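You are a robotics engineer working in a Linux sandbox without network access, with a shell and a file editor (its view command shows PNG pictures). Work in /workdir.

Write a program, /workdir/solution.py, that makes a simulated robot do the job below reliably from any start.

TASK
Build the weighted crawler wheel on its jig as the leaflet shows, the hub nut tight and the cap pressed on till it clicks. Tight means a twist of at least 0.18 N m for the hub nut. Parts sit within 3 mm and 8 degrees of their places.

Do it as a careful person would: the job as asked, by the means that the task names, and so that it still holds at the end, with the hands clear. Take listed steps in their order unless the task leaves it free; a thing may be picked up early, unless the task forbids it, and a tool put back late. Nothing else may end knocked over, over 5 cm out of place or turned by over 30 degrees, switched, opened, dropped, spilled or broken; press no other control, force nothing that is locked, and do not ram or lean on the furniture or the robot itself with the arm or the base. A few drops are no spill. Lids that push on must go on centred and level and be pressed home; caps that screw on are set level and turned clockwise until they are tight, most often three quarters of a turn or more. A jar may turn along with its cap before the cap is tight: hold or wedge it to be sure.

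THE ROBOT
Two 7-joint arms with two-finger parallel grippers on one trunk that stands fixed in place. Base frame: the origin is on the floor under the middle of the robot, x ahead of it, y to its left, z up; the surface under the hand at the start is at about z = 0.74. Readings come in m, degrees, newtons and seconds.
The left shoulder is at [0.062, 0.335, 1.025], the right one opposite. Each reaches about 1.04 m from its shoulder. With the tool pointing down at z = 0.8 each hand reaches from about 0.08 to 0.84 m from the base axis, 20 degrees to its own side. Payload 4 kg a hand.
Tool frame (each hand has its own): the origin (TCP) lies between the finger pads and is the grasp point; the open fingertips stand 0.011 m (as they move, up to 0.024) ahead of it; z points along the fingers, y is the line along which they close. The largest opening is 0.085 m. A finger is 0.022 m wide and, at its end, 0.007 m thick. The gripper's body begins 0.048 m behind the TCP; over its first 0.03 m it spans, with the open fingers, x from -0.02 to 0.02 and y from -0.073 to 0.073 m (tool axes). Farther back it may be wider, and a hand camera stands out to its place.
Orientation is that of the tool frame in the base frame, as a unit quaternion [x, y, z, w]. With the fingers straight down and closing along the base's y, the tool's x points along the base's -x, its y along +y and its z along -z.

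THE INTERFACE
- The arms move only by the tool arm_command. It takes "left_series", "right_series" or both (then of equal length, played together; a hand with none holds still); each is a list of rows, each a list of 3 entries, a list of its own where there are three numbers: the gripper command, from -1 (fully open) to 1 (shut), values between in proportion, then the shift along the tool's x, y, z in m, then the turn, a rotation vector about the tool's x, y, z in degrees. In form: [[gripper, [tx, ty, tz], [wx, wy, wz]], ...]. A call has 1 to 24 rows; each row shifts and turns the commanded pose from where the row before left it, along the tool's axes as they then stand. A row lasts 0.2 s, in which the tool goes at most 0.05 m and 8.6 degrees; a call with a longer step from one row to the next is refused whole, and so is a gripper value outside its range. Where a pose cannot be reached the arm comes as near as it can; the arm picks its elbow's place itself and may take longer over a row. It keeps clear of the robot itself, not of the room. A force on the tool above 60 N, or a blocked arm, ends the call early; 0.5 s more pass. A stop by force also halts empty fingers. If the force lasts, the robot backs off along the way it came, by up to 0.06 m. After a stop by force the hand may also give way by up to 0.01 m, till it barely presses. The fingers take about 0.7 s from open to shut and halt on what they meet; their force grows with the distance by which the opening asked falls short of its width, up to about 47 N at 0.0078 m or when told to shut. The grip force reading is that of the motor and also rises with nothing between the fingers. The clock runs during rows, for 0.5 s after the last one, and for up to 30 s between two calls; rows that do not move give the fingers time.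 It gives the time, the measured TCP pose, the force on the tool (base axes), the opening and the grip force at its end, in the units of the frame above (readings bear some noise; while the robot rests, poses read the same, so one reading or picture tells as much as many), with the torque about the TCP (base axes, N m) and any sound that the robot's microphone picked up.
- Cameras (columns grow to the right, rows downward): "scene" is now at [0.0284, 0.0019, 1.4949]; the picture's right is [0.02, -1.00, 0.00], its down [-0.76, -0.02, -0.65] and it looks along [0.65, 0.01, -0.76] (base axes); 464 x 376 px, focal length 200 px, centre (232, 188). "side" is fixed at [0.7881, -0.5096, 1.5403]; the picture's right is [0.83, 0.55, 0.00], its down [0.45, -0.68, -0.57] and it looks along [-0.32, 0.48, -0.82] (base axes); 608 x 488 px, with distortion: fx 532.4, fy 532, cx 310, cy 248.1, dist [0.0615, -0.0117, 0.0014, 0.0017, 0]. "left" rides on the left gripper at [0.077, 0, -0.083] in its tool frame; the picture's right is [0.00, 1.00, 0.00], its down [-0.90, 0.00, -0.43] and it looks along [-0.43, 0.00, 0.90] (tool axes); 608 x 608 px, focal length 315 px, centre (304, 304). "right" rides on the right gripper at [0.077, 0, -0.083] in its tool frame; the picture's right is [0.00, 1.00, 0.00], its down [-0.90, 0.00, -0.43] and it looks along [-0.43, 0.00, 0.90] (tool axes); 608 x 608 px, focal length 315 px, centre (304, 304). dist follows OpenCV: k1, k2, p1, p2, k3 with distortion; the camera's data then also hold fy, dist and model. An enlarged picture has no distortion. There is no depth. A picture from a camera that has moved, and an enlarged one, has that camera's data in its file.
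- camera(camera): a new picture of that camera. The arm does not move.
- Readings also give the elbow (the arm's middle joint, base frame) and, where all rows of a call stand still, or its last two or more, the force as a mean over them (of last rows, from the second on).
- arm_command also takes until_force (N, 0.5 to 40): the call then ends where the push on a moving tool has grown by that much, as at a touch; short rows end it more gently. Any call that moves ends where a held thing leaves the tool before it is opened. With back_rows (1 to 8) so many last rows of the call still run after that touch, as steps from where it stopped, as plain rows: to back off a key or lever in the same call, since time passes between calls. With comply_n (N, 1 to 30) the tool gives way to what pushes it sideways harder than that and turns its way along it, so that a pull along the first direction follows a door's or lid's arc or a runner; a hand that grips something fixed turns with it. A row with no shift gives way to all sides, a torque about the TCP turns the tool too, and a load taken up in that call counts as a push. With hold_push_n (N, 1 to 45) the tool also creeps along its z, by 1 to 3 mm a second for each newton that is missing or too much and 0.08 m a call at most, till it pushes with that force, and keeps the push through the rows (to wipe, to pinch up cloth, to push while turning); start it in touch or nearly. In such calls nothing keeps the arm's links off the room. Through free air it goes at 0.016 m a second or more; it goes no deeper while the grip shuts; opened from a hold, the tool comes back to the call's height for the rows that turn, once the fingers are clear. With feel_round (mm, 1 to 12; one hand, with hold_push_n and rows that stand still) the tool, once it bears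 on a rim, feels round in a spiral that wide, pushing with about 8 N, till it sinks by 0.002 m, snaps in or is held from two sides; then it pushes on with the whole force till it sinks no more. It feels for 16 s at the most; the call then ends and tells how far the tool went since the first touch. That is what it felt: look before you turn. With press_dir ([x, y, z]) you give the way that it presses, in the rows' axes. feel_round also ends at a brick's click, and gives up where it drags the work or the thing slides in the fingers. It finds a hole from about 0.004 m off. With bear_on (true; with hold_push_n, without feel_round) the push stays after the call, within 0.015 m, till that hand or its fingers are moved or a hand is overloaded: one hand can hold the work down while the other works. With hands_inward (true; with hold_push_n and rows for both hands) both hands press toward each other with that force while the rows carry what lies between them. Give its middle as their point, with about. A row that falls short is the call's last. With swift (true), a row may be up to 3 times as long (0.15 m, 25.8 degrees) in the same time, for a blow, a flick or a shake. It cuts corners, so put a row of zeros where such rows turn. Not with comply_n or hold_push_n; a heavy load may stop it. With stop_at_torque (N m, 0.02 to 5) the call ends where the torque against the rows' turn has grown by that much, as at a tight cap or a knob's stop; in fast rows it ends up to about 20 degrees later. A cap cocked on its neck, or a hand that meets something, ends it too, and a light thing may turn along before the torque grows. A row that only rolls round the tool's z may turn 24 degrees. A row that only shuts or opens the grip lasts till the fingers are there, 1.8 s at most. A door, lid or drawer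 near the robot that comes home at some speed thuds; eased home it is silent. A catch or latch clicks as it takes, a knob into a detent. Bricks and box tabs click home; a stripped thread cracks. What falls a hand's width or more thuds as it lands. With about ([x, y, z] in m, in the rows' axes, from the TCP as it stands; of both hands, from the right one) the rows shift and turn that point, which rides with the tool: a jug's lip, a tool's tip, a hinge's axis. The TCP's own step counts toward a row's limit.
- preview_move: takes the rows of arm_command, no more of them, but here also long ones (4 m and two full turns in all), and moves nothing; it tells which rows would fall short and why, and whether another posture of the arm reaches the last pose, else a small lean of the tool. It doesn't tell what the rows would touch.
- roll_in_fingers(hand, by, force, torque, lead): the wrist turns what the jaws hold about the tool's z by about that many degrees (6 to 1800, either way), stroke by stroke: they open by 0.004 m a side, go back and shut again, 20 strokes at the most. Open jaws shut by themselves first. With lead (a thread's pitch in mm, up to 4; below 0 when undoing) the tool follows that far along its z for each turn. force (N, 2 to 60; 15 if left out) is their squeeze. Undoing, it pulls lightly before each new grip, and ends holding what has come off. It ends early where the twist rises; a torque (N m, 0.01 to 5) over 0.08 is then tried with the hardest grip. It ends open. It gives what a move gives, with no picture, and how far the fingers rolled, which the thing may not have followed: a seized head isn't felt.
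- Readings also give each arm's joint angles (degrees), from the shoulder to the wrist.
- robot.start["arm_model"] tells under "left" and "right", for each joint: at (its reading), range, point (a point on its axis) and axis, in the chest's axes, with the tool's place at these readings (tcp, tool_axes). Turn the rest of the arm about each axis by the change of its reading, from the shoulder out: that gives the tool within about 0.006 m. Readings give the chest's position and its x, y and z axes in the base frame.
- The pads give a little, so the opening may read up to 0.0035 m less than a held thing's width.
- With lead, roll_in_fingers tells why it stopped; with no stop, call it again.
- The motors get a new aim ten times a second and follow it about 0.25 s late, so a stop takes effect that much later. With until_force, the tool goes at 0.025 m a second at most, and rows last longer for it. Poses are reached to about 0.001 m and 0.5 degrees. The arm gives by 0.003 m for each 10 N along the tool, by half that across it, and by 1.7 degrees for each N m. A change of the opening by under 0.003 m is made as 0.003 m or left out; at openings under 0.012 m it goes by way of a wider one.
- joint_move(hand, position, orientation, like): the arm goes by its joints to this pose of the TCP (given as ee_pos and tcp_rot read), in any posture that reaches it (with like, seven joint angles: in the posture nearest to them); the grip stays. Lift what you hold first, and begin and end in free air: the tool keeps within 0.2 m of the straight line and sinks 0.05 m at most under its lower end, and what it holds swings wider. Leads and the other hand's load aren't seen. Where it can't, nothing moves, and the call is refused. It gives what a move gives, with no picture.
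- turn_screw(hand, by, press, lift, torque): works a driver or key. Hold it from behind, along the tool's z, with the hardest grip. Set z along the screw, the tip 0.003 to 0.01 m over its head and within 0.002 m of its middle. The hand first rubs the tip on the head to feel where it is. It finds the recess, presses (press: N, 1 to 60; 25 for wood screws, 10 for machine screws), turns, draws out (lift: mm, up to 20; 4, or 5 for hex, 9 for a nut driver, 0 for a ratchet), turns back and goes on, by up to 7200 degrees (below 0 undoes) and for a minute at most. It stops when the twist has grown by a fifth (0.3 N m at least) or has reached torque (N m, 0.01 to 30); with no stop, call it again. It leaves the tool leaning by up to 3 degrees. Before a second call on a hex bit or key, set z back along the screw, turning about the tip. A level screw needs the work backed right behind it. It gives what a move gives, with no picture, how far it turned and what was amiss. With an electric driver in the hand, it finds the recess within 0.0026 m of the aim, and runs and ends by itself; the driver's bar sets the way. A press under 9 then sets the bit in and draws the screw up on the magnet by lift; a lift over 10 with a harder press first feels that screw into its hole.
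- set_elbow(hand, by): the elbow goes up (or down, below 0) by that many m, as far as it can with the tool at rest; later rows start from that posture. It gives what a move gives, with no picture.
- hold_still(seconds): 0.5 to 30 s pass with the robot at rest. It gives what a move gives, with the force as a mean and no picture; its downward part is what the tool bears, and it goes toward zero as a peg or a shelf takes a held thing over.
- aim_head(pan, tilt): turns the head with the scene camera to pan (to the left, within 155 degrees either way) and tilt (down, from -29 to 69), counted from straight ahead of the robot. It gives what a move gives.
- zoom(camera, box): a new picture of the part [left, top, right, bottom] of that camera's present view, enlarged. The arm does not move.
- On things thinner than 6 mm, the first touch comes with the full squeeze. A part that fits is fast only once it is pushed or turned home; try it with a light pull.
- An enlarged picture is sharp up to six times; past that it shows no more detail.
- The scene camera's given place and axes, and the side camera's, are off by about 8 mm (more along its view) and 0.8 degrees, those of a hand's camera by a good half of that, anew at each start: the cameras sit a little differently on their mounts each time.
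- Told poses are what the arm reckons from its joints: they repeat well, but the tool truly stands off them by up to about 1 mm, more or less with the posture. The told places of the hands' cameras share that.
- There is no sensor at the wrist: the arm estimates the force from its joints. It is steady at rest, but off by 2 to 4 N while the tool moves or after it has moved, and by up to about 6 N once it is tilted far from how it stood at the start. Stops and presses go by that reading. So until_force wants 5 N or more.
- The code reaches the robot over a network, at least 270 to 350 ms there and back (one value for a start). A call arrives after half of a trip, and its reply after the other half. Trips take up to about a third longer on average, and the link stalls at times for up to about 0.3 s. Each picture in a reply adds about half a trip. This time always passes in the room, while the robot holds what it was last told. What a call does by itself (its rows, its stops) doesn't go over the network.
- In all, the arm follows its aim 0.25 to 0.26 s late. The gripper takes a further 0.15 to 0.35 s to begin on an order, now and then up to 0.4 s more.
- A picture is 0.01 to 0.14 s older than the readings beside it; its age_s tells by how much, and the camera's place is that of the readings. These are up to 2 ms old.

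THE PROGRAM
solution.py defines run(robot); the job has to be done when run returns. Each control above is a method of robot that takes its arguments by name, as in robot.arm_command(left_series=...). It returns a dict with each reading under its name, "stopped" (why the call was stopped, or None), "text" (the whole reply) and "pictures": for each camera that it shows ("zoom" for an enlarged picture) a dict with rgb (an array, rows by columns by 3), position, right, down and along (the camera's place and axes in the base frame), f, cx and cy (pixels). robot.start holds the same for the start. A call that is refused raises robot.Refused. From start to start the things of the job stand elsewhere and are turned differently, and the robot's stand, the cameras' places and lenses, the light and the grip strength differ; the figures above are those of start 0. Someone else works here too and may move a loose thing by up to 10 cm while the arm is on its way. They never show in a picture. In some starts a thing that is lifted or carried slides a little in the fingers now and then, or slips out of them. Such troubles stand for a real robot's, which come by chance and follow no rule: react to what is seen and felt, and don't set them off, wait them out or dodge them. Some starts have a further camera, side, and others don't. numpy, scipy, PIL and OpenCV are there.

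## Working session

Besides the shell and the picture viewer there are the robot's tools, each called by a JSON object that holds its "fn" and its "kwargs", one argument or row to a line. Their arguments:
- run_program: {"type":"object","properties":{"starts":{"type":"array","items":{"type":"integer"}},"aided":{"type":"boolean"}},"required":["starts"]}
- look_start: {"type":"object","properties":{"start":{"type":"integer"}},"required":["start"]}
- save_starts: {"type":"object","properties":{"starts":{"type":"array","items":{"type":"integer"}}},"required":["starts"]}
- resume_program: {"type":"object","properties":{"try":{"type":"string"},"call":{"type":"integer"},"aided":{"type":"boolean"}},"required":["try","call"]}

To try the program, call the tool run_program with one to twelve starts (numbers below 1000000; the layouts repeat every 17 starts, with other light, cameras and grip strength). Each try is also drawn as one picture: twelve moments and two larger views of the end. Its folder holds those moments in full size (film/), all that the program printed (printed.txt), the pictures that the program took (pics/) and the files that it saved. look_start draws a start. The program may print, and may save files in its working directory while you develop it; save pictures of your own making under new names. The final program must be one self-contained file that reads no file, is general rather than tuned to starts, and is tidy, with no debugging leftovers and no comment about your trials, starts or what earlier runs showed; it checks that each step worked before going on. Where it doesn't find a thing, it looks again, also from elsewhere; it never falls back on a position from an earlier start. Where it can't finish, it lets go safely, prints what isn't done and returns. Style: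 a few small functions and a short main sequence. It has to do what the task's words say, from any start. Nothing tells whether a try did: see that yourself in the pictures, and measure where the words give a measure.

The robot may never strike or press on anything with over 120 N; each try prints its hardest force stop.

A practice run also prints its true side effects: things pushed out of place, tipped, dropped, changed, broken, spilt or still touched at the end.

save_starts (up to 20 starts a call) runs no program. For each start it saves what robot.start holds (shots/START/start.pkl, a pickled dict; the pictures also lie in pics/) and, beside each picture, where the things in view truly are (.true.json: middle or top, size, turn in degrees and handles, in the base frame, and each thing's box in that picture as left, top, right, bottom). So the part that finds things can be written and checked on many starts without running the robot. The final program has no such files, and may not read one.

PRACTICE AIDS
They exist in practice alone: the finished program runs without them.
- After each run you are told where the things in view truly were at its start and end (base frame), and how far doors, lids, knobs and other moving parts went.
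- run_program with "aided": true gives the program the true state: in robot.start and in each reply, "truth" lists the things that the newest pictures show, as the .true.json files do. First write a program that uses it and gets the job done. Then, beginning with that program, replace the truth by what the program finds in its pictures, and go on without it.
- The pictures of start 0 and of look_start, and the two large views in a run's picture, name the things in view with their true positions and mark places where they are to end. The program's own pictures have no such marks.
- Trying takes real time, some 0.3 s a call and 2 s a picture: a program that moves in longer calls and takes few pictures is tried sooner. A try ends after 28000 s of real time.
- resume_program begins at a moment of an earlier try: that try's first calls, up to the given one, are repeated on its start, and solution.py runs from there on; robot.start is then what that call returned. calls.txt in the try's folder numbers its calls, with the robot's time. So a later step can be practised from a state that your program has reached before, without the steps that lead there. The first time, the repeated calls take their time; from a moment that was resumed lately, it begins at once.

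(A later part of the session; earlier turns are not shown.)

```bash
cd /workdir && cat src/c_vision.py src/d_hand.py
```

```text
# ---------------------------------------------------------------- pictures

def tip_ahead(opening):
    """How far the fingertips stand ahead of the TCP."""
    return np.sqrt(57.5 ** 2 - (opening / 2 - 5.5) ** 2) - 33


def camera_pose(picture):
    T = shift(*np.multiply(picture['position'], 1000))
    T[:3, :3] = Rotation.from_matrix(np.c_[picture['right'], picture['down'], picture['along']]).as_matrix()
    return T


def doubled(directions):
    """Unit vectors in a picture at twice the angle, so that opposite directions become the same."""
    u, v = directions.T
    return np.c_[u * u - v * v, 2 * u * v].astype('f4')


class View:
    """A picture with its camera's pose; from a hand's camera, also with the fingers that hide a part of it."""

    def __init__(self, picture, camera, tool=None, opening=None):
        self.rgb, self.camera, self.tool, self.opening = picture['rgb'], camera, tool, opening
        self.blockers = []
        self.f, self.centre = picture['f'], np.array([picture['cx'], picture['cy']]) - 0.5
        self.size = np.array(self.rgb.shape[1::-1])
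        self.tones = cv2.GaussianBlur(np.sqrt(self.rgb.astype('f4') + 8) * 20, (0, 0), 1)
        self.grain = max(0.5, np.median(norm(self.tones[:, 2:] - self.tones[:, :-2], axis=2)) / 2)

    @property
    def eye(self):
        return self.camera[:3, 3]

    def field(self):
        """At each pixel, how clear an edge is there (0 to 1) and twice its direction, as a vector."""
        slopes = cv2.Sobel(self.tones, -1, 1, 0, scale=1 / 8) + 1j * cv2.Sobel(self.tones, -1, 0, 1, scale=1 / 8)
        field = (slopes ** 2).sum(2)
        field /= abs(field) + (5 * self.grain) ** 2
        return np.dstack([field.real, field.imag]).astype('f4')

    def among(self, parts):
        """This view, knowing that these parts hide what lies behind them."""
        self.blockers = parts
        return self

    def project(self, points):
        p = apply(inv(self.camera), points)
        return p[..., :2] / np.maximum(p[..., 2:], 1) * self.f + self.centre

    def rays(self, pixels):
        pixels = np.asarray(pixels, float)
        return np.concatenate([(pixels - self.centre) / self.f, np.ones_like(pixels[..., :1])], -1) @ self.camera[:3, :3].T

    def on_level(self, pixels, z):
        rays = self.rays(pixels)
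        return self.eye + rays * (z - self.eye[2]) / np.minimum(rays[..., 2:], -1e-3)

    def scale(self, point):
        """Pixels to the millimetre at that point."""
        return self.f / max(apply(inv(self.camera), point)[2], 1)

    def sample(self, image, pixels):
        return cv2.remap(image, pixels.astype('f4'), None, cv2.INTER_CUBIC, borderMode=cv2.BORDER_REPLICATE)

    def shows(self, points):
        """Which points lie in the picture and are not behind the gripper."""
        pixels = self.project(points)
        shown = ((pixels > 3) & (pixels < self.size - 4)).all(-1)
        if self.tool is None:
            return shown
        half, tip = self.opening / 2, tip_ahead(self.opening)
        boxes = [((-11.5, half + 0.3, tip - 39), (11.5, half + 8.5, tip + 0.5)), ((-8, half + 7, tip - 39), (8, half + 17, tip - 2)),
                 ((-20, max(min(half, 15), half - 20), -70), (20, 90, tip - 37)), ((-40, 0, -120), (37, 45, -47))]
        eye = apply(inv(self.tool), self.eye)
        rays = apply(inv(self.tool), points) - eye
        for box, side in itertools.product(boxes, (1, -1)):
            a, b = ((np.multiply(corner, [1, side, 1]) - eye) / (rays + 1e-9) for corner in box)
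            enters, leaves = np.minimum(a, b).max(-1), np.maximum(a, b).min(-1)
            shown &= ~((enters < leaves) & (enters < 1) & (leaves > 0))
        return shown

    def colour(self, shape, T):
        """The middling colour where the shape would be seen."""
        points = apply(T, shape.inside)
        points = points[self.shows(points)]
        return np.median(self.sample(self.rgb, self.project(points)[None])[0], axis=0) + 2. if len(points) else np.ones(3)

    def knots(self, point):
        """The pixels round which edges of all directions crowd, as they do on a small thing."""
        scale = self.scale(point)
        spread = cv2.GaussianBlur(np.dstack([self.field, norm(self.field, axis=2)]), (0, 0), 6 * scale)
        crowding = (spread[..., 2] - norm(spread[..., :2], axis=2)) * scale
        window = np.ones((2 * int(9 * scale) + 1,) * 2)
        return np.argwhere((crowding > 0.5) & (crowding == cv2.dilate(crowding, window)))[:, ::-1]

    def outline(self, shape, T):
        """The shape's edges at pose T that this view shows: points, their pixels and the directions there."""
        edges = shape.edges(apply(inv(T), self.eye))
        points = apply(T, edges[:, :3])
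        shown = self.shows(points)
        for part in self.blockers:
            shown &= part.kind.shape.distance(apply(inv(part.pose), sight_lines(points, self.eye))).min(1) > -0.15
        points, tangents = points[shown], edges[shown, 3:] @ T[:3, :3].T
        pixels = self.project(points)
        return points, pixels, unit(self.project(points + 0.1 * tangents) - pixels)

    def match(self, shape, T, reach):
        """For each edge point: the plane through the nearest edge in the picture, the distance to it, and its clearness."""
        points, pixels, along = self.outline(shape, T)
        if len(points) < 8:
            return np.zeros((1, 3)), np.zeros((1, 3)), np.zeros(1), np.zeros(1)
        across = along[:, ::-1] * [1, -1]
        width = max(reach * self.scale(points.mean(0)), 1)
        steps = np.arange(-int(1.5 * width) - 3, int(1.5 * width) + 4)
        strip = pixels[:, None] + steps[:, None] * across[:, None]
        tones = sum(self.sample(self.tones, strip + k * along[:, None]) for k in (-1.5, 0, 1.5)) / 3
        slope = norm(tones[:, 2:] - tones[:, :-2], axis=2) / 2
        before, here, after, steps = slope[:, :-2], slope[:, 1:-1], slope[:, 2:], steps[2:-2]
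        clear = np.clip((here - 1.5 * self.grain) / (here + 2 * self.grain), 0, 1) * (here > before) * (here >= after)
        best = np.arange(len(points)), (clear * np.exp(-0.5 * (steps / width) ** 2)).argmax(1)
        peak = 0.5 * (before[best] - after[best]) / np.minimum(before[best] - 2 * here[best] + after[best], -1e-6)
        found = pixels + (steps[best[1]] + np.clip(peak, -0.5, 0.5))[:, None] * across
        normals = unit(np.cross(self.rays(found), self.rays(found + along)))
        aligned = dot(unit(self.sample(self.field, found[None])[0]), doubled(across))
        return points, normals, dot(points - self.eye, normals), clear[best] * np.clip(2.5 * aligned - 1, 0, 1)


def middle(shape, T):
    return apply(T, shape.middle)


def fit(shape, T, views, sigma, reach=1.2, axes=np.eye(4)):
    """Pull a shape from pose T onto the edges in the views; gives the pose and the share of its edges found, in the worst direction.

    sigma: how far it may shift along and turn about the axes. Each view but the last may be a little off."""
    pivot, count = middle(shape, T), 6 + 3 * len(views)
    frame = np.kron(np.eye(count // 3), axes[:3, :3])
    stiffness = frame / np.r_[sigma, [0.3] * (count - 9), [1e-3] * 3] ** 2 @ frame.T
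    x = np.zeros(count)
    for tolerance in np.r_[np.geomspace(reach, 0.25, 6), 0.25]:
        pose = shift(*(pivot + x[:3])) @ turn(*x[3:6]) @ shift(*-pivot) @ T
        H, g, shares = stiffness, -stiffness @ x, []
        for view, k in zip(views, range(6, count, 3)):
            points, normals, miss, clear = view.match(shape, shift(*x[k:k + 3]) @ pose, tolerance)
            pixel = 1 / view.scale(pivot)
            weight = clear / (1 + (miss / max(0.4 * tolerance, 0.5 * pixel)) ** 2) ** 2
            J = np.zeros((len(points), count))
            J[:, :3] = J[:, k:k + 3] = normals
            J[:, 3:6] = np.radians(np.cross(points - pivot - x[:3], normals))
            weighted = J.T * weight / len(points) / max(0.02, 0.1 * pixel) ** 2
            H, g = H + weighted @ J, g - weighted @ miss
            found = np.minimum(2 * clear, 1) * np.exp(-0.5 * (miss / max(0.15 + 0.004 * shape.radius, 0.6 * pixel)) ** 2)
            ways = (normals @ view.camera[:3, :2] @ [[1, 0.7, 0, -0.7], [0, 0.7, 1, 0.7]]) ** 4
            shares.append(np.min(found @ ways / (ways.sum(0) + 0.5)))
        x += np.linalg.solve(H, g)
    return pose, min(shares)


def search(shape, guesses, view, radius, keep=4):
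    """Slide each guessed pose level over the picture, up to radius; gives those that lie best on its edges."""
    scale = view.scale(middle(shape, guesses[0]))
    zoom = min(1., 1 / (scale * (0.3 + 0.012 * shape.radius)))
    field = cv2.resize(view.field, None, fx=zoom, fy=zoom, interpolation=cv2.INTER_AREA)
    n = int(radius * scale * zoom) + 1
    field = np.pad(cv2.GaussianBlur(field, (0, 0), 0.7), ((n, n + 1), (n, n + 1), (0, 0)))
    found = []
    for T in guesses:
        _, pixels, along = view.outline(shape, T)
        votes = np.zeros((2 * n + 1, 2 * n + 1), 'f4')
        for (u, v), w in zip(((pixels + 0.5) * zoom).astype(int), -doubled(along)):
            votes += field[v:v + 2 * n + 1, u:u + 2 * n + 1] @ w
        _, top, _, at = cv2.minMaxLoc(votes)
        here = middle(shape, T)
        there = view.on_level(view.project(here) + (np.array(at) - n) / zoom, here[2])
        found.append((top / (len(pixels) + 20), shift(*(there - here)) @ T))
    return [T for _, T in sorted(found, key=lambda item: -item[0])[:keep]]


# ---------------------------------------------------------------- the hands

UPPER_ARM, FOREARM, WRIST_TO_TCP = 421., 314., 309.5
FULLY_OPEN = 85.


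class Trouble(Exception):
    """A step did not go as meant."""


def hand_balls(opening):
    """Balls (x, y, z, radius) that fill the gripper, its camera and the wrist."""
    tip = [(x, y, 0, 0) for x in (-11, -4, 4, 11) for y in (0, 7)]
    pad = [(x, 3.5, z, 3.5) for x in (-7.5, 7.5) for z in (-4, -12, -21, -32)]
    back = [(0, 6, -12, 5.5), (0, 8, -24, 8), (0, 10, -37, 12), (0, 20, -54, 19)]
    finger = np.vstack([np.add(tip + pad + back, [0, opening / 2, tip_ahead(opening), 0]), (0, 42 + opening / 8, -72, 21)])
    body = [(0, 0, -90, 39), (0, 0, -135, 46), (0, 0, -190, 50), (0, 0, -250, 50), (0, 0, -310, 55), (80, 0, -100, 30), (60, 0, -165, 35)]
    return np.vstack([finger, finger * [1, -1, 1, 1], body])


def between(A, B, t, extra_turn=0.):
    """The tool pose at share t of the way from A to B: its lean and its turn about the upright change evenly."""
    leans = [swing(-UP, T[:3, 2]) for T in (A, B)]
    yaws = [heading((turn(*-lean) @ T @ DOWN)[:, 0]) for lean, T in zip(leans, (A, B))]
    yaw = yaws[0] + t * (wrap(yaws[1] - yaws[0]) + extra_turn)
    return shift(*(A + t * (B - A))[:3, 3]) @ turn(*(leans[0] + t * (leans[1] - leans[0]))) @ turn(z=yaw) @ DOWN


class Hand:
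    def __init__(self, robot, name):
        self.robot, self.name, self.side = robot, name, 1 if name == 'left' else -1
        self.shoulder, self.berth = np.array([60., 333. * self.side, 1025.]), np.array([300., 295. * self.side, 1030.])
        self.reading, self.mount, self.grip, self.plate = robot.start, MOUNT, -1., None
        self.pose = self.measured()

    def read(self, what):
        return np.array(self.reading[f'{self.name}_{what}'], float)

    def measured(self):
        return shift(*1000 * self.read('ee_pos')) @ turn(*Rotation.from_quat(self.read('tcp_rot')).as_rotvec(degrees=True))

    @property
    def opening(self):
        return 1000 * float(self.read('opening'))

    def posture(self, T):
        """With the elbow up: the elbow's place, the arm's stretch, and the wrist's twist, bend and roll (0 to 360)."""
        x, y, z, tcp = np.moveaxis(T[..., :3, :], -1, 0)
        line = tcp - WRIST_TO_TCP * z - self.shoulder
        stretch, forward = norm(line, axis=-1), unit(line)
        span = np.clip(stretch, 150, UPPER_ARM + FOREARM - 1)[..., None]
        a = (UPPER_ARM ** 2 - FOREARM ** 2 + span ** 2) / (2 * span)
        hinge = unit(np.cross(UP, forward))
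        upper = a * forward + np.sqrt(UPPER_ARM ** 2 - a ** 2) * np.cross(forward, hinge)
        forearm = span * forward - upper
        wrist = np.cross(forearm, z)
        roll = np.degrees(np.arctan2(-dot(wrist, x), dot(wrist, y))) % 360
        return self.shoulder + upper, stretch, angle(hinge, wrist), angle(forearm, z), roll

    def strain(self, T):
        """Zero where the arm takes the pose with ease; over one where it comes near its limits."""
        _, stretch, twist, bend, roll = self.posture(T)
        wrist = T[..., :2, 3] - WRIST_TO_TCP * T[..., :2, 2]
        other_hand = norm(wrist - self.berth[:2] * [1, -1], axis=-1)
        excess = [(stretch - 712) / 12, (330 - stretch) / 40, (twist - 80) / 25, (35 - bend) / 12, (bend - 98) / 10,
                  (abs(roll - 180) - 135) / 15, (320 - other_hand) / 50]
        return np.sum(np.maximum(excess, 0) ** 2, axis=0)

    def way(self, goal, count=12):
        """Poses from here to the goal, turning the way round that the last joint allows."""
        rolls = [self.posture(between(self.pose, goal, t))[4] for t in np.linspace(0, 1, 13)]
        now = 180 - self.side * self.read('joint angles')[6]
        ends = now + wrap(rolls[0] - now) + wrap(np.diff(rolls)).sum()
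        extra = 360 * np.round((rolls[-1] - ends) / 360) if not -15 < ends < 375 or abs(rolls[-1] - 180) < 165 else 0
        return [between(self.pose, goal, t, extra) for t in np.linspace(0, 1, count + 1)[1:]]

    def play(self, rows, **options):
        self.reading = self.robot.arm_command(**{self.name + '_series': rows}, **options)
        return self.reading['stopped']

    def still(self, count):
        return [[self.grip, [0, 0, 0], [0, 0, 0]]] * count

    def follow(self, poses, step=40., rest=1, **options):
        """Go through the poses in straight lines; gives why the arm stopped or fell short, or None."""
        rows, at = [], self.pose
        for goal in poses:
            count = int(max(norm((goal - at)[:3, 3]) / step, norm(rotvec(inv(at) @ goal)) / 8.3)) + 1
            start, rotation = at, rotvec(inv(at) @ goal)
            for t in np.arange(1, count + 1) / count:
                pose = placed(start @ turn(*t * rotation), (start + t * (goal - start))[:3, 3])
                change, at = inv(at) @ pose, pose
                rows.append([self.grip, (change[:3, 3] / 1000).tolist(), rotvec(change).tolist()])
        rows += self.still(rest)
        stopped = None
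        for k in range(0, len(rows), 24):
            stopped = stopped or self.play(rows[k:k + 24], **options)
        error = inv(at) @ self.measured()
        missed = norm(error[:3, 3]), norm(rotvec(error))
        self.pose = self.measured() if stopped or missed[0] > 2 or missed[1] > 1 else at
        return stopped or (f'the {self.name} hand fell short' if missed[0] > 6 or missed[1] > 4 else None)

    def move(self, *poses, **options):
        failure = self.follow(poses, **options)
        if failure:
            raise Trouble(failure)

    def raise_elbow(self):
        if norm(1000 * self.read('elbow') - self.posture(self.pose)[0]) > 55:
            self.reading = self.robot.set_elbow(hand=self.name, by=0.25)

    def open_to(self, width):
        """Set the opening; a width of zero shuts the fingers as hard as they go."""
        self.grip = float(np.clip(1 - 2 * width / FULLY_OPEN, -1, 1))
        self.play(self.still(1))

    def look(self, point=None, radius=None):
        """Take a picture, enlarged round the point if one is given. It also tells the tool's pose most exactly."""
        if point is None:
            picture = self.robot.camera(camera=self.name)['pictures'][self.name]
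        else:
            p = apply(inv(self.pose @ self.mount), point)
            half = int(np.clip(315 * radius / max(p[2], 1), 51, 304))
            u, v = np.clip(304 + 315 * p[:2] / max(p[2], 1), half, 608 - half).astype(int).tolist()
            picture = self.robot.zoom(camera=self.name, box=[u - half, v - half, u + half, v + half])['pictures']['zoom']
        self.pose = camera_pose(picture) @ inv(MOUNT)
        return View(picture, self.pose @ self.mount, self.pose, self.opening)

    def aimed(self, orientation, point, distance, offset=(0., -0.2)):
        """The tool pose of that orientation whose camera has the point at that distance and offset from its axis."""
        camera = orientation @ self.mount
        return shift(*(point - apply(camera, distance * unit(np.r_[offset, 1.])))) @ orientation
```

```bash
cd /workdir && cat src/e_bench.py src/f_scene.py src/g_plan.py
```

```text
# ---------------------------------------------------------------- the jig, and the cameras' true places

TABLE_GUESS, BOARD_THICKNESS, PLATE_THICKNESS, PEG_HEIGHT = 740., 6., 10., 7.5


def facing(hand, point, roll, outward=0., sideways=0.):
    """A tool orientation near straight down. roll turns the camera from the shoulder's side toward the other arm."""
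    bearing = heading(point - hand.shoulder)
    return turn(z=bearing) @ turn(sideways, -outward) @ turn(z=hand.side * roll) @ DOWN


def lowest(T, opening=FULLY_OPEN):
    balls = hand_balls(opening)
    return (apply(T, balls[:, :3])[:, 2] - balls[:, 3]).min()


def park(hand):
    goal = placed(facing(hand, hand.berth, 60), hand.berth)
    if norm((goal - hand.pose)[:3, 3]) > 20:
        hand.move(shift(z=max(0, 900 - hand.pose[2, 3])) @ hand.pose)
        hand.move(*hand.way(goal), step=48, rest=0)
        hand.raise_elbow()


def spot_jig(view):
    """The middle of the blue square plate in a view, turned as its sides are, or None."""
    r, g, b = np.moveaxis(cv2.GaussianBlur(view.rgb.astype('f4'), (0, 0), 1) + 4, 2, 0)
    contours, _ = cv2.findContours((b > 1.25 * r).astype('u1'), cv2.RETR_EXTERNAL, cv2.CHAIN_APPROX_NONE)
    level = TABLE_GUESS + BOARD_THICKNESS + PLATE_THICKNESS - 3
    for contour in contours:
        outline = view.on_level(contour[:, 0], level)[:, :2].astype('f4')
        centre, sides, angle = cv2.minAreaRect(outline)
        if 80 < min(sides) and max(sides) < 112 and cv2.contourArea(outline) > 0.85 * sides[0] * sides[1]:
            T = shift(*centre, level) @ turn(z=wrap(angle, 90))
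            around = view.sample(view.rgb, view.project(apply(T, circle(75, -7)[:, :3]))[None])[0].astype(float)
            if np.mean(around[:, 0] > 1.2 * around[:, 2]) > 0.5:
                return T
    return None


def find_jig(robot, hands):
    for pan in 0, 20, -20:
        robot.aim_head(pan=pan, tilt=50)
        picture = robot.zoom(camera='scene', box=[116, 94, 348, 282])['pictures']['zoom']
        found = spot_jig(View(picture, camera_pose(picture)))
        if found is not None:
            return found
    for hand, y in itertools.product(hands, (100, -50)):
        spot = np.array([480., y * hand.side, 1020.])
        hand.move(*hand.way(placed(facing(hand, spot, 50), spot)))
        found = spot_jig(hand.look())
        park(hand)
        if found is not None:
            return found
    raise Trouble('the jig was not found')


def outlook(hand, point, distance, roll, outward=0., sideways=0., offset=(0., -0.2), above=TABLE_GUESS + 100):
    """A pose for a look at the point: as asked, or leaning and drawn back as far as reach and clearance call for."""
    options = []
    for more, back, spin in itertools.product(range(0, 50, 6), range(0, 120, 15), (0, 15, 30)):
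        T = hand.aimed(facing(hand, point, roll + spin, outward + more, sideways), point, distance + back, offset)
        options.append((20 * hand.strain(T) + more / 6 + back / 15 + spin / 10 + max(0, above - lowest(T)), T))
    return min(options, key=lambda option: option[0])[1]


def solve_mount(sights, peg):
    """The camera's mount and the peg's pose that explain where its corners were seen, and how well they do so."""
    def unpack(x):
        return MOUNT @ shift(*x[:3]) @ turn(*x[3:6]), peg @ shift(*x[6:9]) @ turn(z=x[9])

    def misses(x):
        mount, top = unpack(x)
        seen = [apply(inv(tool @ mount) @ top, PEG.corners) for tool, _ in sights]
        errors = np.array([p[:, :2] - rays * p[:, 2:] for p, (_, rays) in zip(seen, sights)])
        shifts = errors.mean(1, keepdims=True)
        data = np.r_[shifts.ravel() / 0.15, (errors - shifts).ravel() / 0.04]
        return np.r_[data / (1 + (data / 2) ** 2) ** 0.35, x / [4, 4, 4, 0.4, 0.4, 0.4, 15, 15, 3, 3]]

    result = least_squares(misses, np.zeros(10))
    return *unpack(result.x), 0.15 * np.median(abs(result.fun[:2 * len(sights)]))


def calibrate(hand, plate):
    """Look at the jig's peg from several sides: gives the top of its plate and corrects the camera's mount."""
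    hand.move(*hand.way(outlook(hand, plate[:3, 3], 230, 50)))
    hand.raise_elbow()
    closer = spot_jig(hand.look())
    rough = peg = (plate if closer is None else closer) @ shift(z=PEG_HEIGHT + 3)
    sights = []
    for distance, roll, outward, sideways, offset in [
            (190, 50, 0, 0, (0, -0.2)), (170, 100, 0, 0, (0, -0.1)), (170, 130, 0, -22, (0, -0.6)), (250, 175, 0, 0, (0.4, -0.1)),
            (170, 215, 0, 0, (-0.1, 0)), (170, 180, 25, 0, (0, -0.2)), (170, 70, 0, 22, (-0.45, -0.3)), (170, 50, 22, 0, (0.35, -0.4))]:
        hand.move(*hand.way(outlook(hand, peg[:3, 3], distance, roll, outward, sideways * hand.side, offset)), rest=2)
        hand.raise_elbow()
        view = hand.look(peg[:3, 3], 30)
        guesses = search(PEG, [peg @ shift(z=z) for z in (-8, 0, 8)], view, 22)
        pose, share = max((fit(PEG, T, [view], [9, 9, 9, 1, 1, 3], 0.6) for T in guesses), key=lambda f: f[1])
        if share > 0.6:
            corners = apply(inv(view.camera) @ pose, PEG.corners)
            sights.append((view.tool, corners[:, :2] / corners[:, 2:]))
            hand.mount, peg, scatter = solve_mount(sights, rough)
    if len(sights) < 5 or scatter > 0.4:
        raise Trouble(f'the {hand.name} camera did not make out the peg')
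    return peg @ shift(z=-PEG_HEIGHT)


# ---------------------------------------------------------------- what stands on the table

Part = collections.namedtuple('Part', 'kind pose share', defaults=[1.])
TABLE, BOARD = -16., -10.
SLABS = [(112, 250, BOARD), (49, 49, -4), (45, 45, 0)]


def laid(shape, orientation, place, ground):
    """The shape in that orientation with its middle over the place, lowered till it touches the ground."""
    T = shift(*(place - middle(shape, orientation))) @ orientation
    hull = apply(T, shape.hull)
    return shift(z=np.max(ground(hull) - hull[:, 2])) @ T


class Scene:
    """The jig's plate, the parts fitted on it (in the plate's frame) and the loose parts seen round it."""

    def __init__(self, plate, fitted=(), loose=()):
        self.plate, self.fitted, self.loose = plate, list(fitted), list(loose)

    @property
    def wheel(self):
        return [part._replace(pose=self.plate @ part.pose) for part in self.fitted]

    def at(self, x=0., y=0., z=0.):
        return apply(self.plate, [x, y, z])

    def ground(self, points):
        """The height of the table, the board, the jig or the wheel's broad top under the points."""
        x, y, _ = np.moveaxis(abs(apply(inv(self.plate), points)), -1, 0)
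        level = np.max([np.where((x < a) & (y < b), top, TABLE) for a, b, top in SLABS], axis=0)
        for kind, T, _ in self.fitted:
            if kind in DECKS:
                level = np.where(np.hypot(x, y) < DECKS[kind][0], np.maximum(level, T[2, 3] + DECKS[kind][1]), level)
        return level + self.plate[2, 3]

    def room(self, points, without=None):
        """How far the points are from the nearest thing."""
        p = apply(inv(self.plate), points)
        nearest = p[..., 2] - TABLE
        for half_x, half_y, top in SLABS:
            out = np.stack([abs(p[..., 0]) - half_x, abs(p[..., 1]) - half_y, p[..., 2] - top], -1)
            nearest = np.minimum(nearest, norm(np.maximum(out, 0), axis=-1) + np.minimum(out.max(-1), 0))
        for part in self.fitted:
            nearest = np.minimum(nearest, part.kind.shape.distance(apply(inv(part.pose), p)))
        for part in self.loose:
            if part is not without:
                nearest = np.minimum(nearest, part.kind.shape.distance(apply(inv(part.pose), points)) - 2)
        return nearest

    def elbow_room(self, points):
        """How far the points are from the surroundings, where unknown things may stand: the farther out, the taller."""
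        x, y, z = np.moveaxis(apply(inv(self.plate), points), -1, 0)
        behind = 0.94 * (170 - x) + 0.34 * (z - TABLE)
        beside = np.maximum(268 - abs(y), z - TABLE - np.clip(x - 20, 40, 110) - np.maximum(abs(y) - 400, 0))
        return np.minimum(behind, beside)

    def risk(self, tools, opening, without=None):
        """For each tool pose, a cost that grows as the hand comes near anything."""
        balls = hand_balls(opening)
        points = apply(tools, balls[:, :3])
        room = (self.room(points, without) - balls[:, 3]).min(-1)
        spare = (self.elbow_room(points) - balls[:, 3]).min(-1)
        return 4 * np.maximum(1 - room, 0) ** 2 + 2 * np.exp(-np.maximum(room, 0) / 4) + (np.maximum(12 - spare, 0) / 12) ** 2

    def resting(self, kind, place):
        """The ways in which a part may rest at about that place."""
        shape, orientations = kind.shape, [turn(z=a) for a in range(0, 90 if kind.symmetry == 90 else 1, 15)]
        levels = np.unique(self.ground(place + circle(shape.radius + 10, 0)[:, :3]).round(1))
        poses = [shift(*place[:2], level) @ R for level in levels for R in orientations]
        if len(levels) > 1:
            tilts = (12, 22, 32) if shape.radius < 20 else (5, 10)
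            poses += [laid(shape, turn(z=a) @ turn(y=tilt) @ R, place, lambda _: levels[0])
                      for tilt, a, R in itertools.product(tilts, range(0, 360, 45), orientations[::2])]
        if kind.rolls:
            poses += [laid(shape, turn(z=a) @ turn(y=90), place, self.ground) for a in range(0, 360, 15)]
        return poses

    def identify(self, kind, view, place, radius=10.):
        """The part of that kind that best explains the edges and the colour seen near the place, or None."""
        guesses = [T for T in search(kind.shape, self.resting(kind, place), view, radius, 2) if kind.coloured_like(view.colour(kind.shape, T))]
        fits = [Part(kind, *fit(kind.shape, T, [view], [5, 5, 1.5, 4, 4, 8])) for T in guesses]
        return max((part for part in fits if part.share > 0.33), key=lambda part: part.share, default=None)

    def hides(self, view, point, parts):
        """Whether one of the parts stands in the line of sight to the point, or close to it."""
        ray = point + unit(view.eye - point) * np.arange(0., 100, 3)[:, None]
        return any(part.kind.shape.distance(apply(inv(part.pose), ray)).min() < 3 for part in parts)

    def scan(self, view, reach=0.):
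        """Bring the list of loose parts up to date from a view; reach widens the field in which they are sought."""
        def in_field(point):
            x, y, _ = abs(apply(inv(self.plate), point))
            return x < 160 + reach and y < 270 + reach and np.hypot(x, y) > 10

        def in_view(point, margin):
            return view.shows(point + circle(margin, 0)[:, :3]).all()

        level, wheel, found = self.plate[2, 3], self.wheel, []
        wanted = [kind for kind in LARGE_KINDS + SMALL_KINDS if sum(part.kind is kind for part in wheel) < kind.count]
        centre = view.on_level(view.size / 2, level + BOARD)
        grid = view.on_level(view.size * list(itertools.product((0.5, 0.3, 0.7, 0.1, 0.9), repeat=2)), level + BOARD)
        for kind in (kind for kind in wanted if kind in LARGE_KINDS):
            for rough in search(kind.shape, [shift(*place) for place in grid], view, 0.11 * view.size[0] / view.scale(centre), 3):
                if kind.coloured_like(view.colour(kind.shape, rough)):
                    found.append(self.identify(kind, view, rough[:3, 3]))
        found = [part for part in found if part and in_field(part.pose[:3, 3])]
        for place in view.on_level(view.knots(centre), level - 5):
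            if in_field(place) and in_view(place, 6) and not self.hides(view, place, wheel + [p for p in found if p and p.kind in LARGE_KINDS]):
                found += [self.identify(kind, view, place, kind.shape.radius + 3) for kind in wanted if kind in SMALL_KINDS]
        kept = [part for part in self.loose if not in_view(part.pose[:3, 3], part.kind.shape.radius + 10)]
        self.loose = []
        for part in sorted(kept + [part for part in found if part], key=lambda part: -part.share - (part.kind in LARGE_KINDS)):
            if all(norm(middle(part.kind.shape, part.pose) - middle(other.kind.shape, other.pose))
                   > 0.8 * (part.kind.shape.radius + other.kind.shape.radius) for other in self.loose):
                self.loose.append(part)


DECKS = {INNER_RIM: (30, 14), CRAWLER_TYRE: (54, 44)}


# ---------------------------------------------------------------- choosing a grasp

Plan = collections.namedtuple('Plan', 'cost hand grasp goal place')
YAWS = np.array([turn(z=a) for a in range(0, 360, 15)])
HOVER = 60.


def lying(T):
    return 55 < tilt_of(T) < 125


def way_out(T):
    """The direction in which a part at that pose is lifted, and from which it is approached."""
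    return UP if lying(T) else T[:3, 2] * np.sign(T[2, 2])


@functools.cache
def grasps(kind, across, square):
    """Tool poses in the part's frame that hold it well, and the cost of each.

    across: the hand comes from the part's side; square: it has to be in line with the part's axis."""
    leans = [0] if square else [a * s for a in range(30, 91, 10) for s in (1, -1)] if across else range(-32, 33, 8)
    offsets = [0] if square or kind.wall else range(-8, 9) if across else (0, 3, -3, 6, -6)
    balls, tip, found = hand_balls(kind.width + kind.gap), tip_ahead(kind.width), []
    band = np.arange(*kind.band, 0.25)[:, None] * UP
    for lean, offset, rise in itertools.product(leans, offsets, range(-10, 3, 2) if across else (0, 1.5, 3)):
        T = shift(offset, kind.wall, kind.floor + rise + 11 * abs(np.sin(np.radians(lean)))) @ turn(y=lean) @ DOWN @ shift(z=-tip)
        x, _, z = apply(inv(T), band).T
        contact = 0.25 * np.sum((abs(x) < 10.5) & (z < tip))
        if contact > 2.5 and np.min(kind.shape.distance(apply(T, balls[:, :3])) - balls[:, 3]) > 0.8:
            found.append((T, 20 / min(contact, 10) + abs(lean) / 25 + abs(offset) / 10))
    costs = np.array([cost for _, cost in found])
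    return np.array([T for T, _ in found]), costs - costs.min()


def plan_move(scene, hands, part, goals, square=False):
    """The best way for one hand to take the part and put it at one of the goals."""
    kind, plans = part.kind, [Plan(np.inf, hands[0], None, None, None)]
    tools, own_costs = grasps(kind, lying(part.pose), square)

    def costs(hand, pose, chosen, opening):
        """For each grasp and each turn about the part's axis that differs for its seat: the least cost, and its yaw."""
        poses = pose @ YAWS @ tools[chosen, None]
        cost = 4 * hand.strain(poses) + hand.strain(shift(z=HOVER) @ poses)
        cost[cost < 30] += scene.risk(poses[cost < 30], opening, part)
        cost = cost.reshape(len(chosen), -1, kind.symmetry // 15)
        return cost.min(1), cost.argmin(1) * cost.shape[2] + np.arange(cost.shape[2])

    for hand in hands:
        pick, pick_yaws = costs(hand, part.pose, np.arange(len(tools)), kind.width + kind.gap)
        pick += own_costs[:, None]
        chosen = np.argsort(pick.min(1))[:120]
        for goal in goals:
            place, place_yaws = costs(hand, goal, chosen, kind.width + 5)
            total = pick[chosen] + place
            k, n = np.unravel_index(total.argmin(), total.shape)
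            grasp, place = YAWS[pick_yaws[chosen[k], n]] @ tools[chosen[k]], goal @ YAWS[place_yaws[k, n]] @ tools[chosen[k]]
            plans.append(Plan(total[k, n], hand, grasp, goal, place))
    return min(plans, key=lambda plan: plan.cost)


def free_spots(scene, part):
    """Poses on the board where the part can be put down, the roomiest spots first."""
    spots = np.array([scene.at(x, y, BOARD) for x in (-70, -35, 0, 35) for y in range(-200, 201, 25)])
    around = spots[:, None] + np.vstack([circle(r, 12 + r / 3)[::4, :3] for r in (1, 15, 30, 45)])
    rooms, best = np.minimum(scene.room(around, part) - (around - spots[:, None])[..., 2], 0).sum(1) - abs(spots - scene.at())[:, 1] / 100, []
    for spot in spots[np.argsort(-rooms)]:
        if len(best) < 3 and all(norm(spot - other) > 60 for other in best):
            best.append(spot)
    return best


def plan_relay(scene, hands, part, goals, square):
    """The first of two moves that bring the part to a goal by way of a stop on the board; its cost is that of both."""
    stops = [shift(*spot) for spot in free_spots(scene, part)]
    if lying(part.pose):
        stops += [laid(part.kind.shape, turn(z=a) @ turn(y=90), stops[0][:3, 3], scene.ground) for a in range(0, 360, 45)]
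    plans = []
    for stop in stops:
        first = plan_move(scene, hands, part, [stop])
        later = Scene(scene.plate, scene.fitted, [other for other in scene.loose if other is not part])
        plans.append(first._replace(cost=first.cost + plan_move(later, hands, part._replace(pose=stop), goals, square).cost))
    return min(plans, key=lambda plan: plan.cost)
```

```bash
cd /workdir && cat src/h_work.py dev/main1.py dev/trace.py dev/show.py dev/lib.py dev/plantest.py dev/mk.sh
```

```text
# ---------------------------------------------------------------- finding, carrying and fitting parts

class Worker:
    """Works with one hand at a time; the other one waits beside the trunk."""

    def __init__(self, robot):
        self.robot, self.hands = robot, [Hand(robot, 'left'), Hand(robot, 'right')]
        self.hand, self.scene, self.load = None, Scene(None), None

    def get_ready(self):
        for hand in self.hands:
            park(hand)
        rough = find_jig(self.robot, self.hands)
        for hand in self.hands:
            self.use(hand)
            self.scene.plate = hand.plate = calibrate(hand, rough)
            self.survey(hand.side)

    def use(self, hand):
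        if self.hand not in (None, hand):
            self.rise()
            park(self.hand)
        self.hand, self.scene.plate = hand, hand.plate

    def spare_room(self, tools):
        """For each tool pose, how far the hand and its load are from the known things and from the surroundings."""
        balls = hand_balls(self.hand.opening)
        if self.load:
            balls = np.vstack([balls, np.pad(apply(self.load.pose, self.load.kind.shape.hull[::3]), ((0, 0), (0, 1)))])
        points = apply(tools, balls[:, :3])
        return (self.scene.room(points) - balls[:, 3]).min(-1), (self.scene.elbow_room(points) - balls[:, 3]).min(-1)

    def travel(self, goal, exact=True):
        """Go to the goal: up, across at a height that clears everything, and down."""
        def raised(poses):
            return np.array([shift(z=max(0, height - T[2, 3])) @ T for T in poses])

        hand = self.hand
        distance, rotation = norm((goal - hand.pose)[:3, 3]), sum(norm(rotvec(inv(a) @ b)) for a, b in itertools.pairwise([hand.pose] + hand.way(goal)))
        way = [hand.pose] + hand.way(goal, int(distance / 15 + rotation / 8) + 1)
        allowed = min(0, *self.spare_room(np.array([hand.pose, goal]))[1])
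        for height in min(goal[2, 3], hand.pose[2, 3]) + np.arange(0, 160, 8):
            room, spare = self.spare_room(raised(way))
            if room.min() > 10 and spare.min() >= allowed:
                break
        poses = list(raised([hand.pose] + hand.way(goal, int(max(distance / 38, rotation / 8)) + 1))) + [goal]
        failure = hand.follow([T for T, before in zip(poses, [hand.pose] + poses) if norm(T - before) > 1e-6], rest=2)
        if failure and (exact or hand.reading['stopped']):
            raise Trouble(failure)
        hand.raise_elbow()

    def rise(self, height=HOVER):
        self.hand.follow([shift(z=height) @ self.hand.pose], rest=0)

    def watch(self, point, distance, roll, offset, radius):
        self.travel(outlook(self.hand, point, distance, roll, offset=offset), exact=False)
        return self.hand.look(point, radius)

    def survey(self, side, roll=50, reach=0.):
        """Look over one half of the board."""
        for x, y in (75, 65), (75, 195), (-75, 195), (-75, 65):
            self.scene.scan(self.watch(self.scene.at(x, side * y, BOARD), 280 + 2 * reach, roll, (0, -0.3), 120 + reach), reach)

    def sightings(self, kind):
        return sorted((part for part in self.scene.loose if part.kind is kind), key=lambda part: -part.share)

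    def find(self, kind):
        """The clearest loose part of that kind; the table is searched again while none is known."""
        for roll, reach in (50, 0), (130, 40), (200, 100):
            for hand in sorted(self.hands, key=lambda hand: hand is not self.hand):
                if not self.sightings(kind):
                    self.use(hand)
                    self.survey(hand.side, roll, reach)
        if not self.sightings(kind):
            raise Stuck(f'no loose {kind.name} was found')
        return self.sightings(kind)[0]

    def replace(self, old, new=None):
        self.scene.loose = [part for part in self.scene.loose if part is not old] + ([new] if new else [])
        return new

    def close_up(self, part):
        others = [other for other in self.scene.wheel + self.scene.loose if other is not part]
        return self.hand.look(middle(part.kind.shape, part.pose), 1.2 * part.kind.shape.radius + 18).among(others)

    def inspect(self, part):
        """Look at the part and its neighbours anew, then at the part from two sides: gives it, exactly placed, and a view."""
        kind, place = part.kind, middle(part.kind.shape, part.pose)
        self.scene.scan(self.watch(place, 260, 50, (0, -0.3), 125), 100)
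        part = min(self.sightings(kind), key=lambda seen: norm(seen.pose[:3, 3] - place), default=None)
        if part is None or norm(part.pose[:3, 3] - place) > 130:
            raise Trouble(f'the {kind.name} is not where it was')
        views, place = [self.close_up(part)], middle(kind.shape, part.pose)
        self.travel(outlook(self.hand, place, 180, 140, offset=(0, 0)), exact=False)
        views.append(self.close_up(part))
        guesses = [part.pose] + search(kind.shape, self.scene.resting(kind, place), views[1], 8, 4)
        pose, share = max((fit(kind.shape, T, views, [5, 5, 3, 8, 8, 8], 1.5) for T in guesses), key=lambda result: result[1])
        if share < 0.35:
            self.replace(part)
            raise Trouble(f'what looked like the {kind.name} is not')
        return self.replace(part, Part(kind, pose, share)), views[1]

    def choose(self, kind, seats, square):
        """Inspect a part of that kind with the hand that is to take it: gives the part, a view of it and the plan."""
        part, view = self.find(kind), None
        while True:
            goals = [self.scene.plate @ seat for seat in seats]
            plan = plan_move(self.scene, self.hands, part, goals, square)
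            if plan.cost > 8:
                plan = min(plan, plan_relay(self.scene, self.hands, part, goals, square), key=lambda plan: plan.cost)
            if view and plan.hand is self.hand:
                return part, view, plan
            self.use(plan.hand)
            part, view = self.inspect(part)

    def pick(self, part, view, plan):
        hand, kind = self.hand, part.kind
        hand.open_to(kind.width + kind.gap)
        self.travel(shift(*HOVER * way_out(part.pose)) @ part.pose @ plan.grasp)
        pose, share = fit(kind.shape, part.pose, [view, self.close_up(part)], [1, 1, 0.5, 1.5, 1.5, 2])
        if share < 0.3:
            raise Trouble(f'the {kind.name} is not where it was')
        tool = pose @ plan.grasp
        hand.move(shift(*25 * way_out(pose)) @ tool, rest=0)
        hand.move(tool, step=5, until_force=12)
        hand.open_to(kind.width - kind.squeeze)
        if abs(hand.opening - kind.width) > 5:
            raise Trouble(f'the fingers missed the {kind.name}')
        self.replace(part)
        self.load = Part(kind, inv(plan.grasp))
        hand.move(shift(*20 * way_out(pose)) @ tool, step=10, rest=0)

    def check_load(self):
        """Measure how the load sits in the fingers."""
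        hand, (kind, held, _) = self.hand, self.load
        view = hand.look(middle(kind.shape, hand.pose @ held), 1.2 * kind.shape.radius + 14)
        pose, share = fit(kind.shape, hand.pose @ held, [view], [2, 1, 2, 2, 4, 2], 1.5, hand.pose)
        self.load = Part(kind, inv(hand.pose) @ pose, share)

    def check_jig(self):
        """Measure the place of the peg or of the stud as the hand, in its present posture, sees it."""
        scene, kinds = self.scene, [part.kind for part in self.scene.fitted]
        if not kinds:
            shape, offset, radius = PEG, shift(z=PEG_HEIGHT), 22
        elif LOCK_RING in kinds:
            shape, offset, radius = STUD, np.eye(4), 22
        else:
            shape, offset, radius = INNER, np.eye(4), 50
        T = scene.plate @ offset
        view = self.hand.look(middle(shape, T), radius)
        view.among(scene.wheel[1:] + [self.load._replace(pose=self.hand.pose @ self.load.pose)])
        pose, share = fit(shape, T, [view], [1, 1, 0.1, 0.05, 0.05, 0.3], 1)
        return shift(*(pose - T)[:3, 3]) if share > 0.4 else np.eye(4)

    def place(self, plan, on_jig):
        hand, kind = self.hand, self.load.kind
        goal = plan.place @ inv(plan.grasp)
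        stud_top = self.scene.at(z=INNER.height)[2]
        entry = 0 if not on_jig else 8 if kind in (INNER_RIM, BRASS_WEIGHT) else stud_top - goal[2, 3]
        if on_jig:
            aside = -(kind.shape.radius + 12 if kind in LARGE_KINDS else 0) * unit(plan.place[:3, 0] * [1, 1, 0])
            self.travel(shift(*aside + (entry + 35) * UP) @ plan.place, exact=False)
            self.check_load()
            goal = self.check_jig() @ goal
        self.travel(shift(z=entry + 14) @ goal @ inv(self.load.pose))
        self.check_load()
        tool = goal @ inv(self.load.pose)
        hand.move(shift(z=entry + 3) @ tool, rest=1)
        hand.follow([shift(z=-2) @ tool], step=2.5, until_force=8)
        return goal, (hand.measured() - tool)[2, 3]

    def release(self, goal):
        hand, kind = self.hand, self.load.kind
        hand.open_to(kind.width + 5)
        self.load = None
        self.rise(max(30, self.scene.at(z=85)[2] - lowest(hand.pose, hand.opening)))
        view = self.close_up(Part(kind, goal))
        return Part(kind, *fit(kind.shape, goal, [view], [0.7, 0.7, 3, 3, 3, 3], 2))


class Stuck(Exception):
    """The job cannot be finished."""
def run(robot):
    w=Worker(robot)
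    try:
        w.get_ready()
        note(*['%s %.2f,'%(p.kind.name[-6:],p.share) for p in w.scene.loose])
        pockets=[shift(x,y,6) for x,y in POCKETS]
        SEAT={INNER_RIM:0,LOCK_RING:14,CRAWLER_TYRE:4,OUTER_RIM:29,HUB_WASHER:44,HUB_NUT:51,HUB_CAP:62}
        for kind in [INNER_RIM]+[BRASS_WEIGHT]*4+[LOCK_RING,CRAWLER_TYRE,OUTER_RIM,HUB_WASHER,HUB_NUT,HUB_CAP]:
            seats=pockets if kind is BRASS_WEIGHT else [shift(z=SEAT[kind])]
            while True:
                part,view,plan=w.choose(kind,seats,kind is HUB_NUT)
                seat=inv(w.scene.plate)@plan.goal
                on_jig=norm(seat[:2,3])<30
                w.pick(part,view,plan)
                goal,gap=w.place(plan,on_jig)
                note('  GAP %.2f'%gap)
                if on_jig and kind is HUB_NUT:
                    for k in range(5):
                        w.hand.reading=robot.roll_in_fingers(hand=w.hand.name,by=1800,force=20,torque=0.25,lead=1.0)
                        note(w.hand.reading['text'][-1500:] if k==0 else ''); _report(w.hand,'roll')
                        w.hand.look(w.scene.at(z=60),25)
                        if w.hand.reading['stopped']: break
                if on_jig and kind is HUB_CAP:
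                    w.hand.play(w.hand.still(8),hold_push_n=30); note(w.hand.reading['text'][-1500:]); w.hand.look(w.scene.at(z=60),25)
                done=w.release(goal)
                if on_jig: break
                w.scene.loose.append(done)
            pockets=[p for p in pockets if norm(p-seat)>1]
            w.scene.fitted.append(Part(kind,seat))
            w.watch(w.scene.at(z=30),170,60,(0,0.1),60)
    except (Trouble,Stuck) as e: print('TROUBLE',e)
    finally: dump()
    w.rise(); park(w.hand)


# ---- DEV tracing
import pickle, time
np.set_printoptions(precision=2, suppress=True, linewidth=200)
LOG, FITS, LINES = [], [], []
TAG = ['']
NAME = {v: k for k, v in dict(INNER=INNER, WEIGHT=WEIGHT, RING=RING, TYRE=TYRE, OUTER=OUTER, WASHER=WASHER, NUT=NUT, CAP=CAP, PEG=PEG, STUD=STUD).items()}
def note(*a):
    LINES.append(' '.join(str(x) for x in a))
_look = Hand.look
def _traced_look(self, point=None, radius=None):
    v = _look(self, point, radius)
    LOG.append(dict(tag=TAG[0], hand=self.name, tool=v.tool, mount=self.mount, opening=v.opening, f=v.f, centre=v.centre, point=point, radius=radius,
                    t=self.reading['t'], sum=int(v.rgb.astype('i8').sum()), joints=self.read('joint angles'), elbow=self.read('elbow'), plate=self.plate,
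                    truth=[t for t in self.reading.get('truth', []) if 'size' in t and max(t['size']) < 0.11]))
    v.index = len(LOG) - 1
    return v
Hand.look = _traced_look
WALL = [0]
def _report(self, what):
    r = self.reading
    if r['left_elbow'][1] > WALL[0]: WALL[:] = r['left_elbow'][1], r['t']
    extra = [l for l in r['text'].split('\n') if ':' not in l or any(w in l.lower() for w in ('sound', 'heard', 'click', 'felt', 'thud', 'roll'))]
    if r['stopped'] or extra or what:
        note('     [%s t=%.0f]' % (self.name[0], r['t']), what, r['stopped'] or '', extra or '', 'F', self.read('wrist_force'), 'p', self.read('ee_pos') * 1000, 'w %.1f' % self.opening)
_play = Hand.play
def _traced_play(self, rows, **o):
    s = _play(self, rows, **o)
    _report(self, o or ('grip %.1f' % ((1 - self.grip) * 42.5) if len(rows) == 1 and not any(rows[0][1]) else ''))
    return s
Hand.play = _traced_play
_fit = fit
def fit(shape, T, views, sigma, reach=1.2, axes=np.eye(4)):
    pose, share = _fit(shape, T, views, sigma, reach, axes)
    import sys
    who = sys._getframe(1)
    while who.f_code.co_name.startswith('<'): who = who.f_back
    who = who.f_code.co_name
    if who not in ('identify', 'calibrate'):
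        if who == 'inspect' and FITS and FITS[-1]['who'] == who and FITS[-1]['views'] == [v.index for v in views]:
            if share <= FITS[-1]['share']: return pose, share
            FITS.pop(); LINES.pop()
        FITS.append(dict(who=who, shape=NAME[shape], T=T, pose=pose, share=share, views=[v.index for v in views], sigma=sigma, axes=axes,
                         blockers=[(NAME[p.kind.shape], p.pose) for p in views[-1].blockers]))
        R = axes[:3, :3].T
        note('   fit#%d %s %s v%s share %.2f' % (len(FITS) - 1, who, NAME[shape], FITS[-1]['views'], share), 'at', middle(shape, pose), 'tilt %.1f' % tilt_of(pose),
             'd', R @ (middle(shape, pose) - middle(shape, T)), 'r', R @ rotvec(pose @ inv(T)))
    return pose, share
_pick = Worker.pick
def _traced_pick(self, part, view, plan):
    T = part.pose @ plan.grasp; h = plan.hand
    note('PICK', part.kind.name, h.name, 't=%.0f' % h.reading['t'], 'cost %.1f' % plan.cost, 'lean %.0f/%.0f/%.0f' % (angle(plan.grasp[:3, 2], -UP), angle(T[:3, 2], -UP), angle(plan.place[:3, 2], -UP)),
         'held', inv(plan.grasp)[:3, 3], 'stretch %.0f/%.0f roll %.0f/%.0f' % (h.posture(T)[1], h.posture(plan.place)[1], h.posture(T)[4], h.posture(plan.place)[4]), 'goal', (inv(self.scene.plate) @ plan.goal)[:3, 3])
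    return _pick(self, part, view, plan)
Worker.pick = _traced_pick
_trouble = Trouble.__init__
def _traced_trouble(self, *a):
    note('!! TROUBLE', *a); Exception.__init__(self, *a)
Trouble.__init__ = _traced_trouble
def dump(**k):
    note('max left elbow y', WALL, 'cpu %.0f' % time.process_time())
    open('trace.txt', 'w').write('\n'.join(LINES) + '\n')
    pickle.dump(dict(log=LOG, fits=FITS, **k), open('log.pkl', 'wb'))
exec(open('/workdir/dev/lib.py').read())
# usage: show.py run  f12 f13 (fits) or v12 (plain views) ; [size=..] [cols=..]
run=sys.argv[1]; d=load(run); ims=[]; opt=dict(size=400,cols=4)
for a in sys.argv[2:]:
    if '=' in a: k,x=a.split('='); opt[k]=int(x)
    elif a[0]=='v': ims.append(draw(view(d['log'][int(a[1:])]),None,None,text=a))
    else:
        f=d['fits'][int(a[1:])]; sh=globals()[f['shape']]
        for i in (f['views'] if a[0]=='F' else f['views'][-1:]):
            v=view(d['log'][i])
            if i==f['views'][-1]: v.blockers=[Part(Kind('',globals()[n],0,0,0,0),T) for n,T in f['blockers']]
            ims.append(draw(v,sh,f['pose'],text='%s %.2f'%(a,f['share'])))
sheet(ims,cols=min(opt['cols'],len(ims)),size=opt['size'])
import pickle,glob,json,os,sys
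from PIL import Image
for _f in sorted(glob.glob('/workdir/src/*.py')): exec(compile(open(_f).read(),_f,'exec'))
np.set_printoptions(precision=2,suppress=True,linewidth=200)
def load(run):
    """the traced looks of a run, each with its picture file"""
    d=pickle.load(open(f'/workdir/runs/{run}/log.pkl','rb'))
    cache=f'/workdir/runs/{run}/sums.pkl'
    if os.path.exists(cache): sums=pickle.load(open(cache,'rb'))
    else:
        sums={int(np.array(Image.open(f).convert('RGB')).astype('i8').sum()):f for f in sorted(glob.glob(f'/workdir/runs/{run}/pics/*.png'))}
        pickle.dump(sums,open(cache,'wb'))
    for i,e in enumerate(d['log']): e['file']=sums.get(e['sum']); e['i']=i
    return d
def view(e,mount=None):
    pic=dict(rgb=np.array(Image.open(e['file']).convert('RGB')),f=e['f'],cx=e['centre'][0]+.5,cy=e['centre'][1]+.5)
    return View(pic,e['tool']@(e['mount'] if mount is None else mount),e['tool'],e['opening'])
def sheet(ims,out='/tmp/m.png',cols=4,size=400):
    ims=[cv2.resize(np.asarray(i),(size,size),interpolation=cv2.INTER_AREA) for i in ims]
    while len(ims)%cols: ims.append(ims[0]*0)
    Image.fromarray(np.vstack([np.hstack(ims[k:k+cols]) for k in range(0,len(ims),cols)])).save(out)
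def draw(v,shape,T,im=None,colour=(0,255,0),text=None):
    im=v.rgb.copy() if im is None else im
    if T is not None:
        for p in v.outline(shape,T)[1]: cv2.circle(im,tuple(int(a) for a in np.round(p*16)),22,colour,-1,cv2.LINE_AA,4)
    if text: cv2.putText(im,text,(8,36),0,1.1,(255,255,0),2)
    return im
NAMES={'inner rim':'INNER','brass weight':'WEIGHT','green lock ring':'RING','crawler tyre':'TYRE','outer rim':'OUTER','hub washer':'WASHER','hub nut':'NUT','hub cap':'CAP'}
def truth(start):
    best={}
    for f in glob.glob(f'/workdir/shots/{start%17}/pics/*.true.json'):
        for t in json.load(open(f))['things']:
            if t['name'] in NAMES: best[(t['name'],tuple(t['centre']))]=t
    return list(best.values())
exec(open('/workdir/dev/lib.py').read())
import time
KIND={k.shape:k for k in LARGE_KINDS+SMALL_KINDS}
class R: start=pickle.load(open('/workdir/shots/0/start.pkl','rb'))
hands=[Hand(R,'left'),Hand(R,'right')]
SEAT={INNER_RIM:0,LOCK_RING:14,CRAWLER_TYRE:4,OUTER_RIM:29,HUB_WASHER:44,HUB_NUT:51,HUB_CAP:62}
def desc(pl,part):
    T=part.pose@pl.grasp; A=pl.grasp
    return '%s c%.1f lean%d/%d/%d st%d/%d roll%d/%d'%(pl.hand.name[0],pl.cost,angle(A[:3,2],-UP),angle(T[:3,2],-UP),angle(pl.place[:3,2],-UP),pl.hand.posture(T)[1],pl.hand.posture(pl.place)[1],pl.hand.posture(T)[4],pl.hand.posture(pl.place)[4])
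for run in sys.argv[1:]:
    run=os.path.basename(run); n=int(run.split('start')[1]); d=load(run)
    c=f'/tmp/scene{n}.pkl'; sc=Scene(d['left'][1]@shift(z=-7.5)); K={k.name:k for k in KIND.values()}
    if os.path.exists(c): sc.loose=[Part(K[a],b,s) for a,b,s in pickle.load(open(c,'rb'))]
    else:
        for e in d['log']:
            if e['tag']=='survey': sc.scan(view(e))
        pickle.dump([(p.kind.name,p.pose,p.share) for p in sc.loose],open(c,'wb'))
    out=[]; t0=time.time(); pockets=[shift(x,y,6) for x,y in POCKETS]
    for kind in [INNER_RIM]+[BRASS_WEIGHT]*4+[LOCK_RING,CRAWLER_TYRE,OUTER_RIM,HUB_WASHER,HUB_NUT,HUB_CAP]:
        part=max((p for p in sc.loose if p.kind is kind),key=lambda p:p.share)
        if not lying(part.pose) and len(np.unique(sc.ground(part.pose[:3,3]+circle(kind.shape.radius,0)[:,:3]).round()))==1:
            sc.loose=[p for p in sc.loose if p is not part]
            part=part._replace(pose=laid(kind.shape,turn(z=heading(part.pose[:,0])),part.pose[:3,3],sc.ground)); sc.loose.append(part)
        goals=[sc.plate@g for g in (pockets if kind is BRASS_WEIGHT else [shift(z=SEAT[kind])])]
        pl=plan_move(sc,hands,part,goals,kind is HUB_NUT); s=kind.name[-6:]+' '+desc(pl,part)
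        if pl.cost>5:
            r=plan_relay(sc,hands,part,goals,kind is HUB_NUT); s+=' RELAY '+desc(r,part)+(' lying' if lying(r.goal) else '')+' at '+str(apply(inv(sc.plate),part.pose[:3,3]).round())+' tilt %d'%tilt_of(part.pose)
        if pl.cost>3.5: out.append(s)
        g=inv(sc.plate)@pl.goal; pockets=[p for p in pockets if norm(p-g)>1]
        sc.loose=[p for p in sc.loose if p is not part]; sc.fitted.append(Part(kind,g))
    print(n,'%.0fs'%(time.time()-t0),'\n   '.join(out))
#!/bin/bash
cd /workdir; cat src/*.py dev/trace.py "$@" > solution.py; python3 -m py_compile solution.py
```

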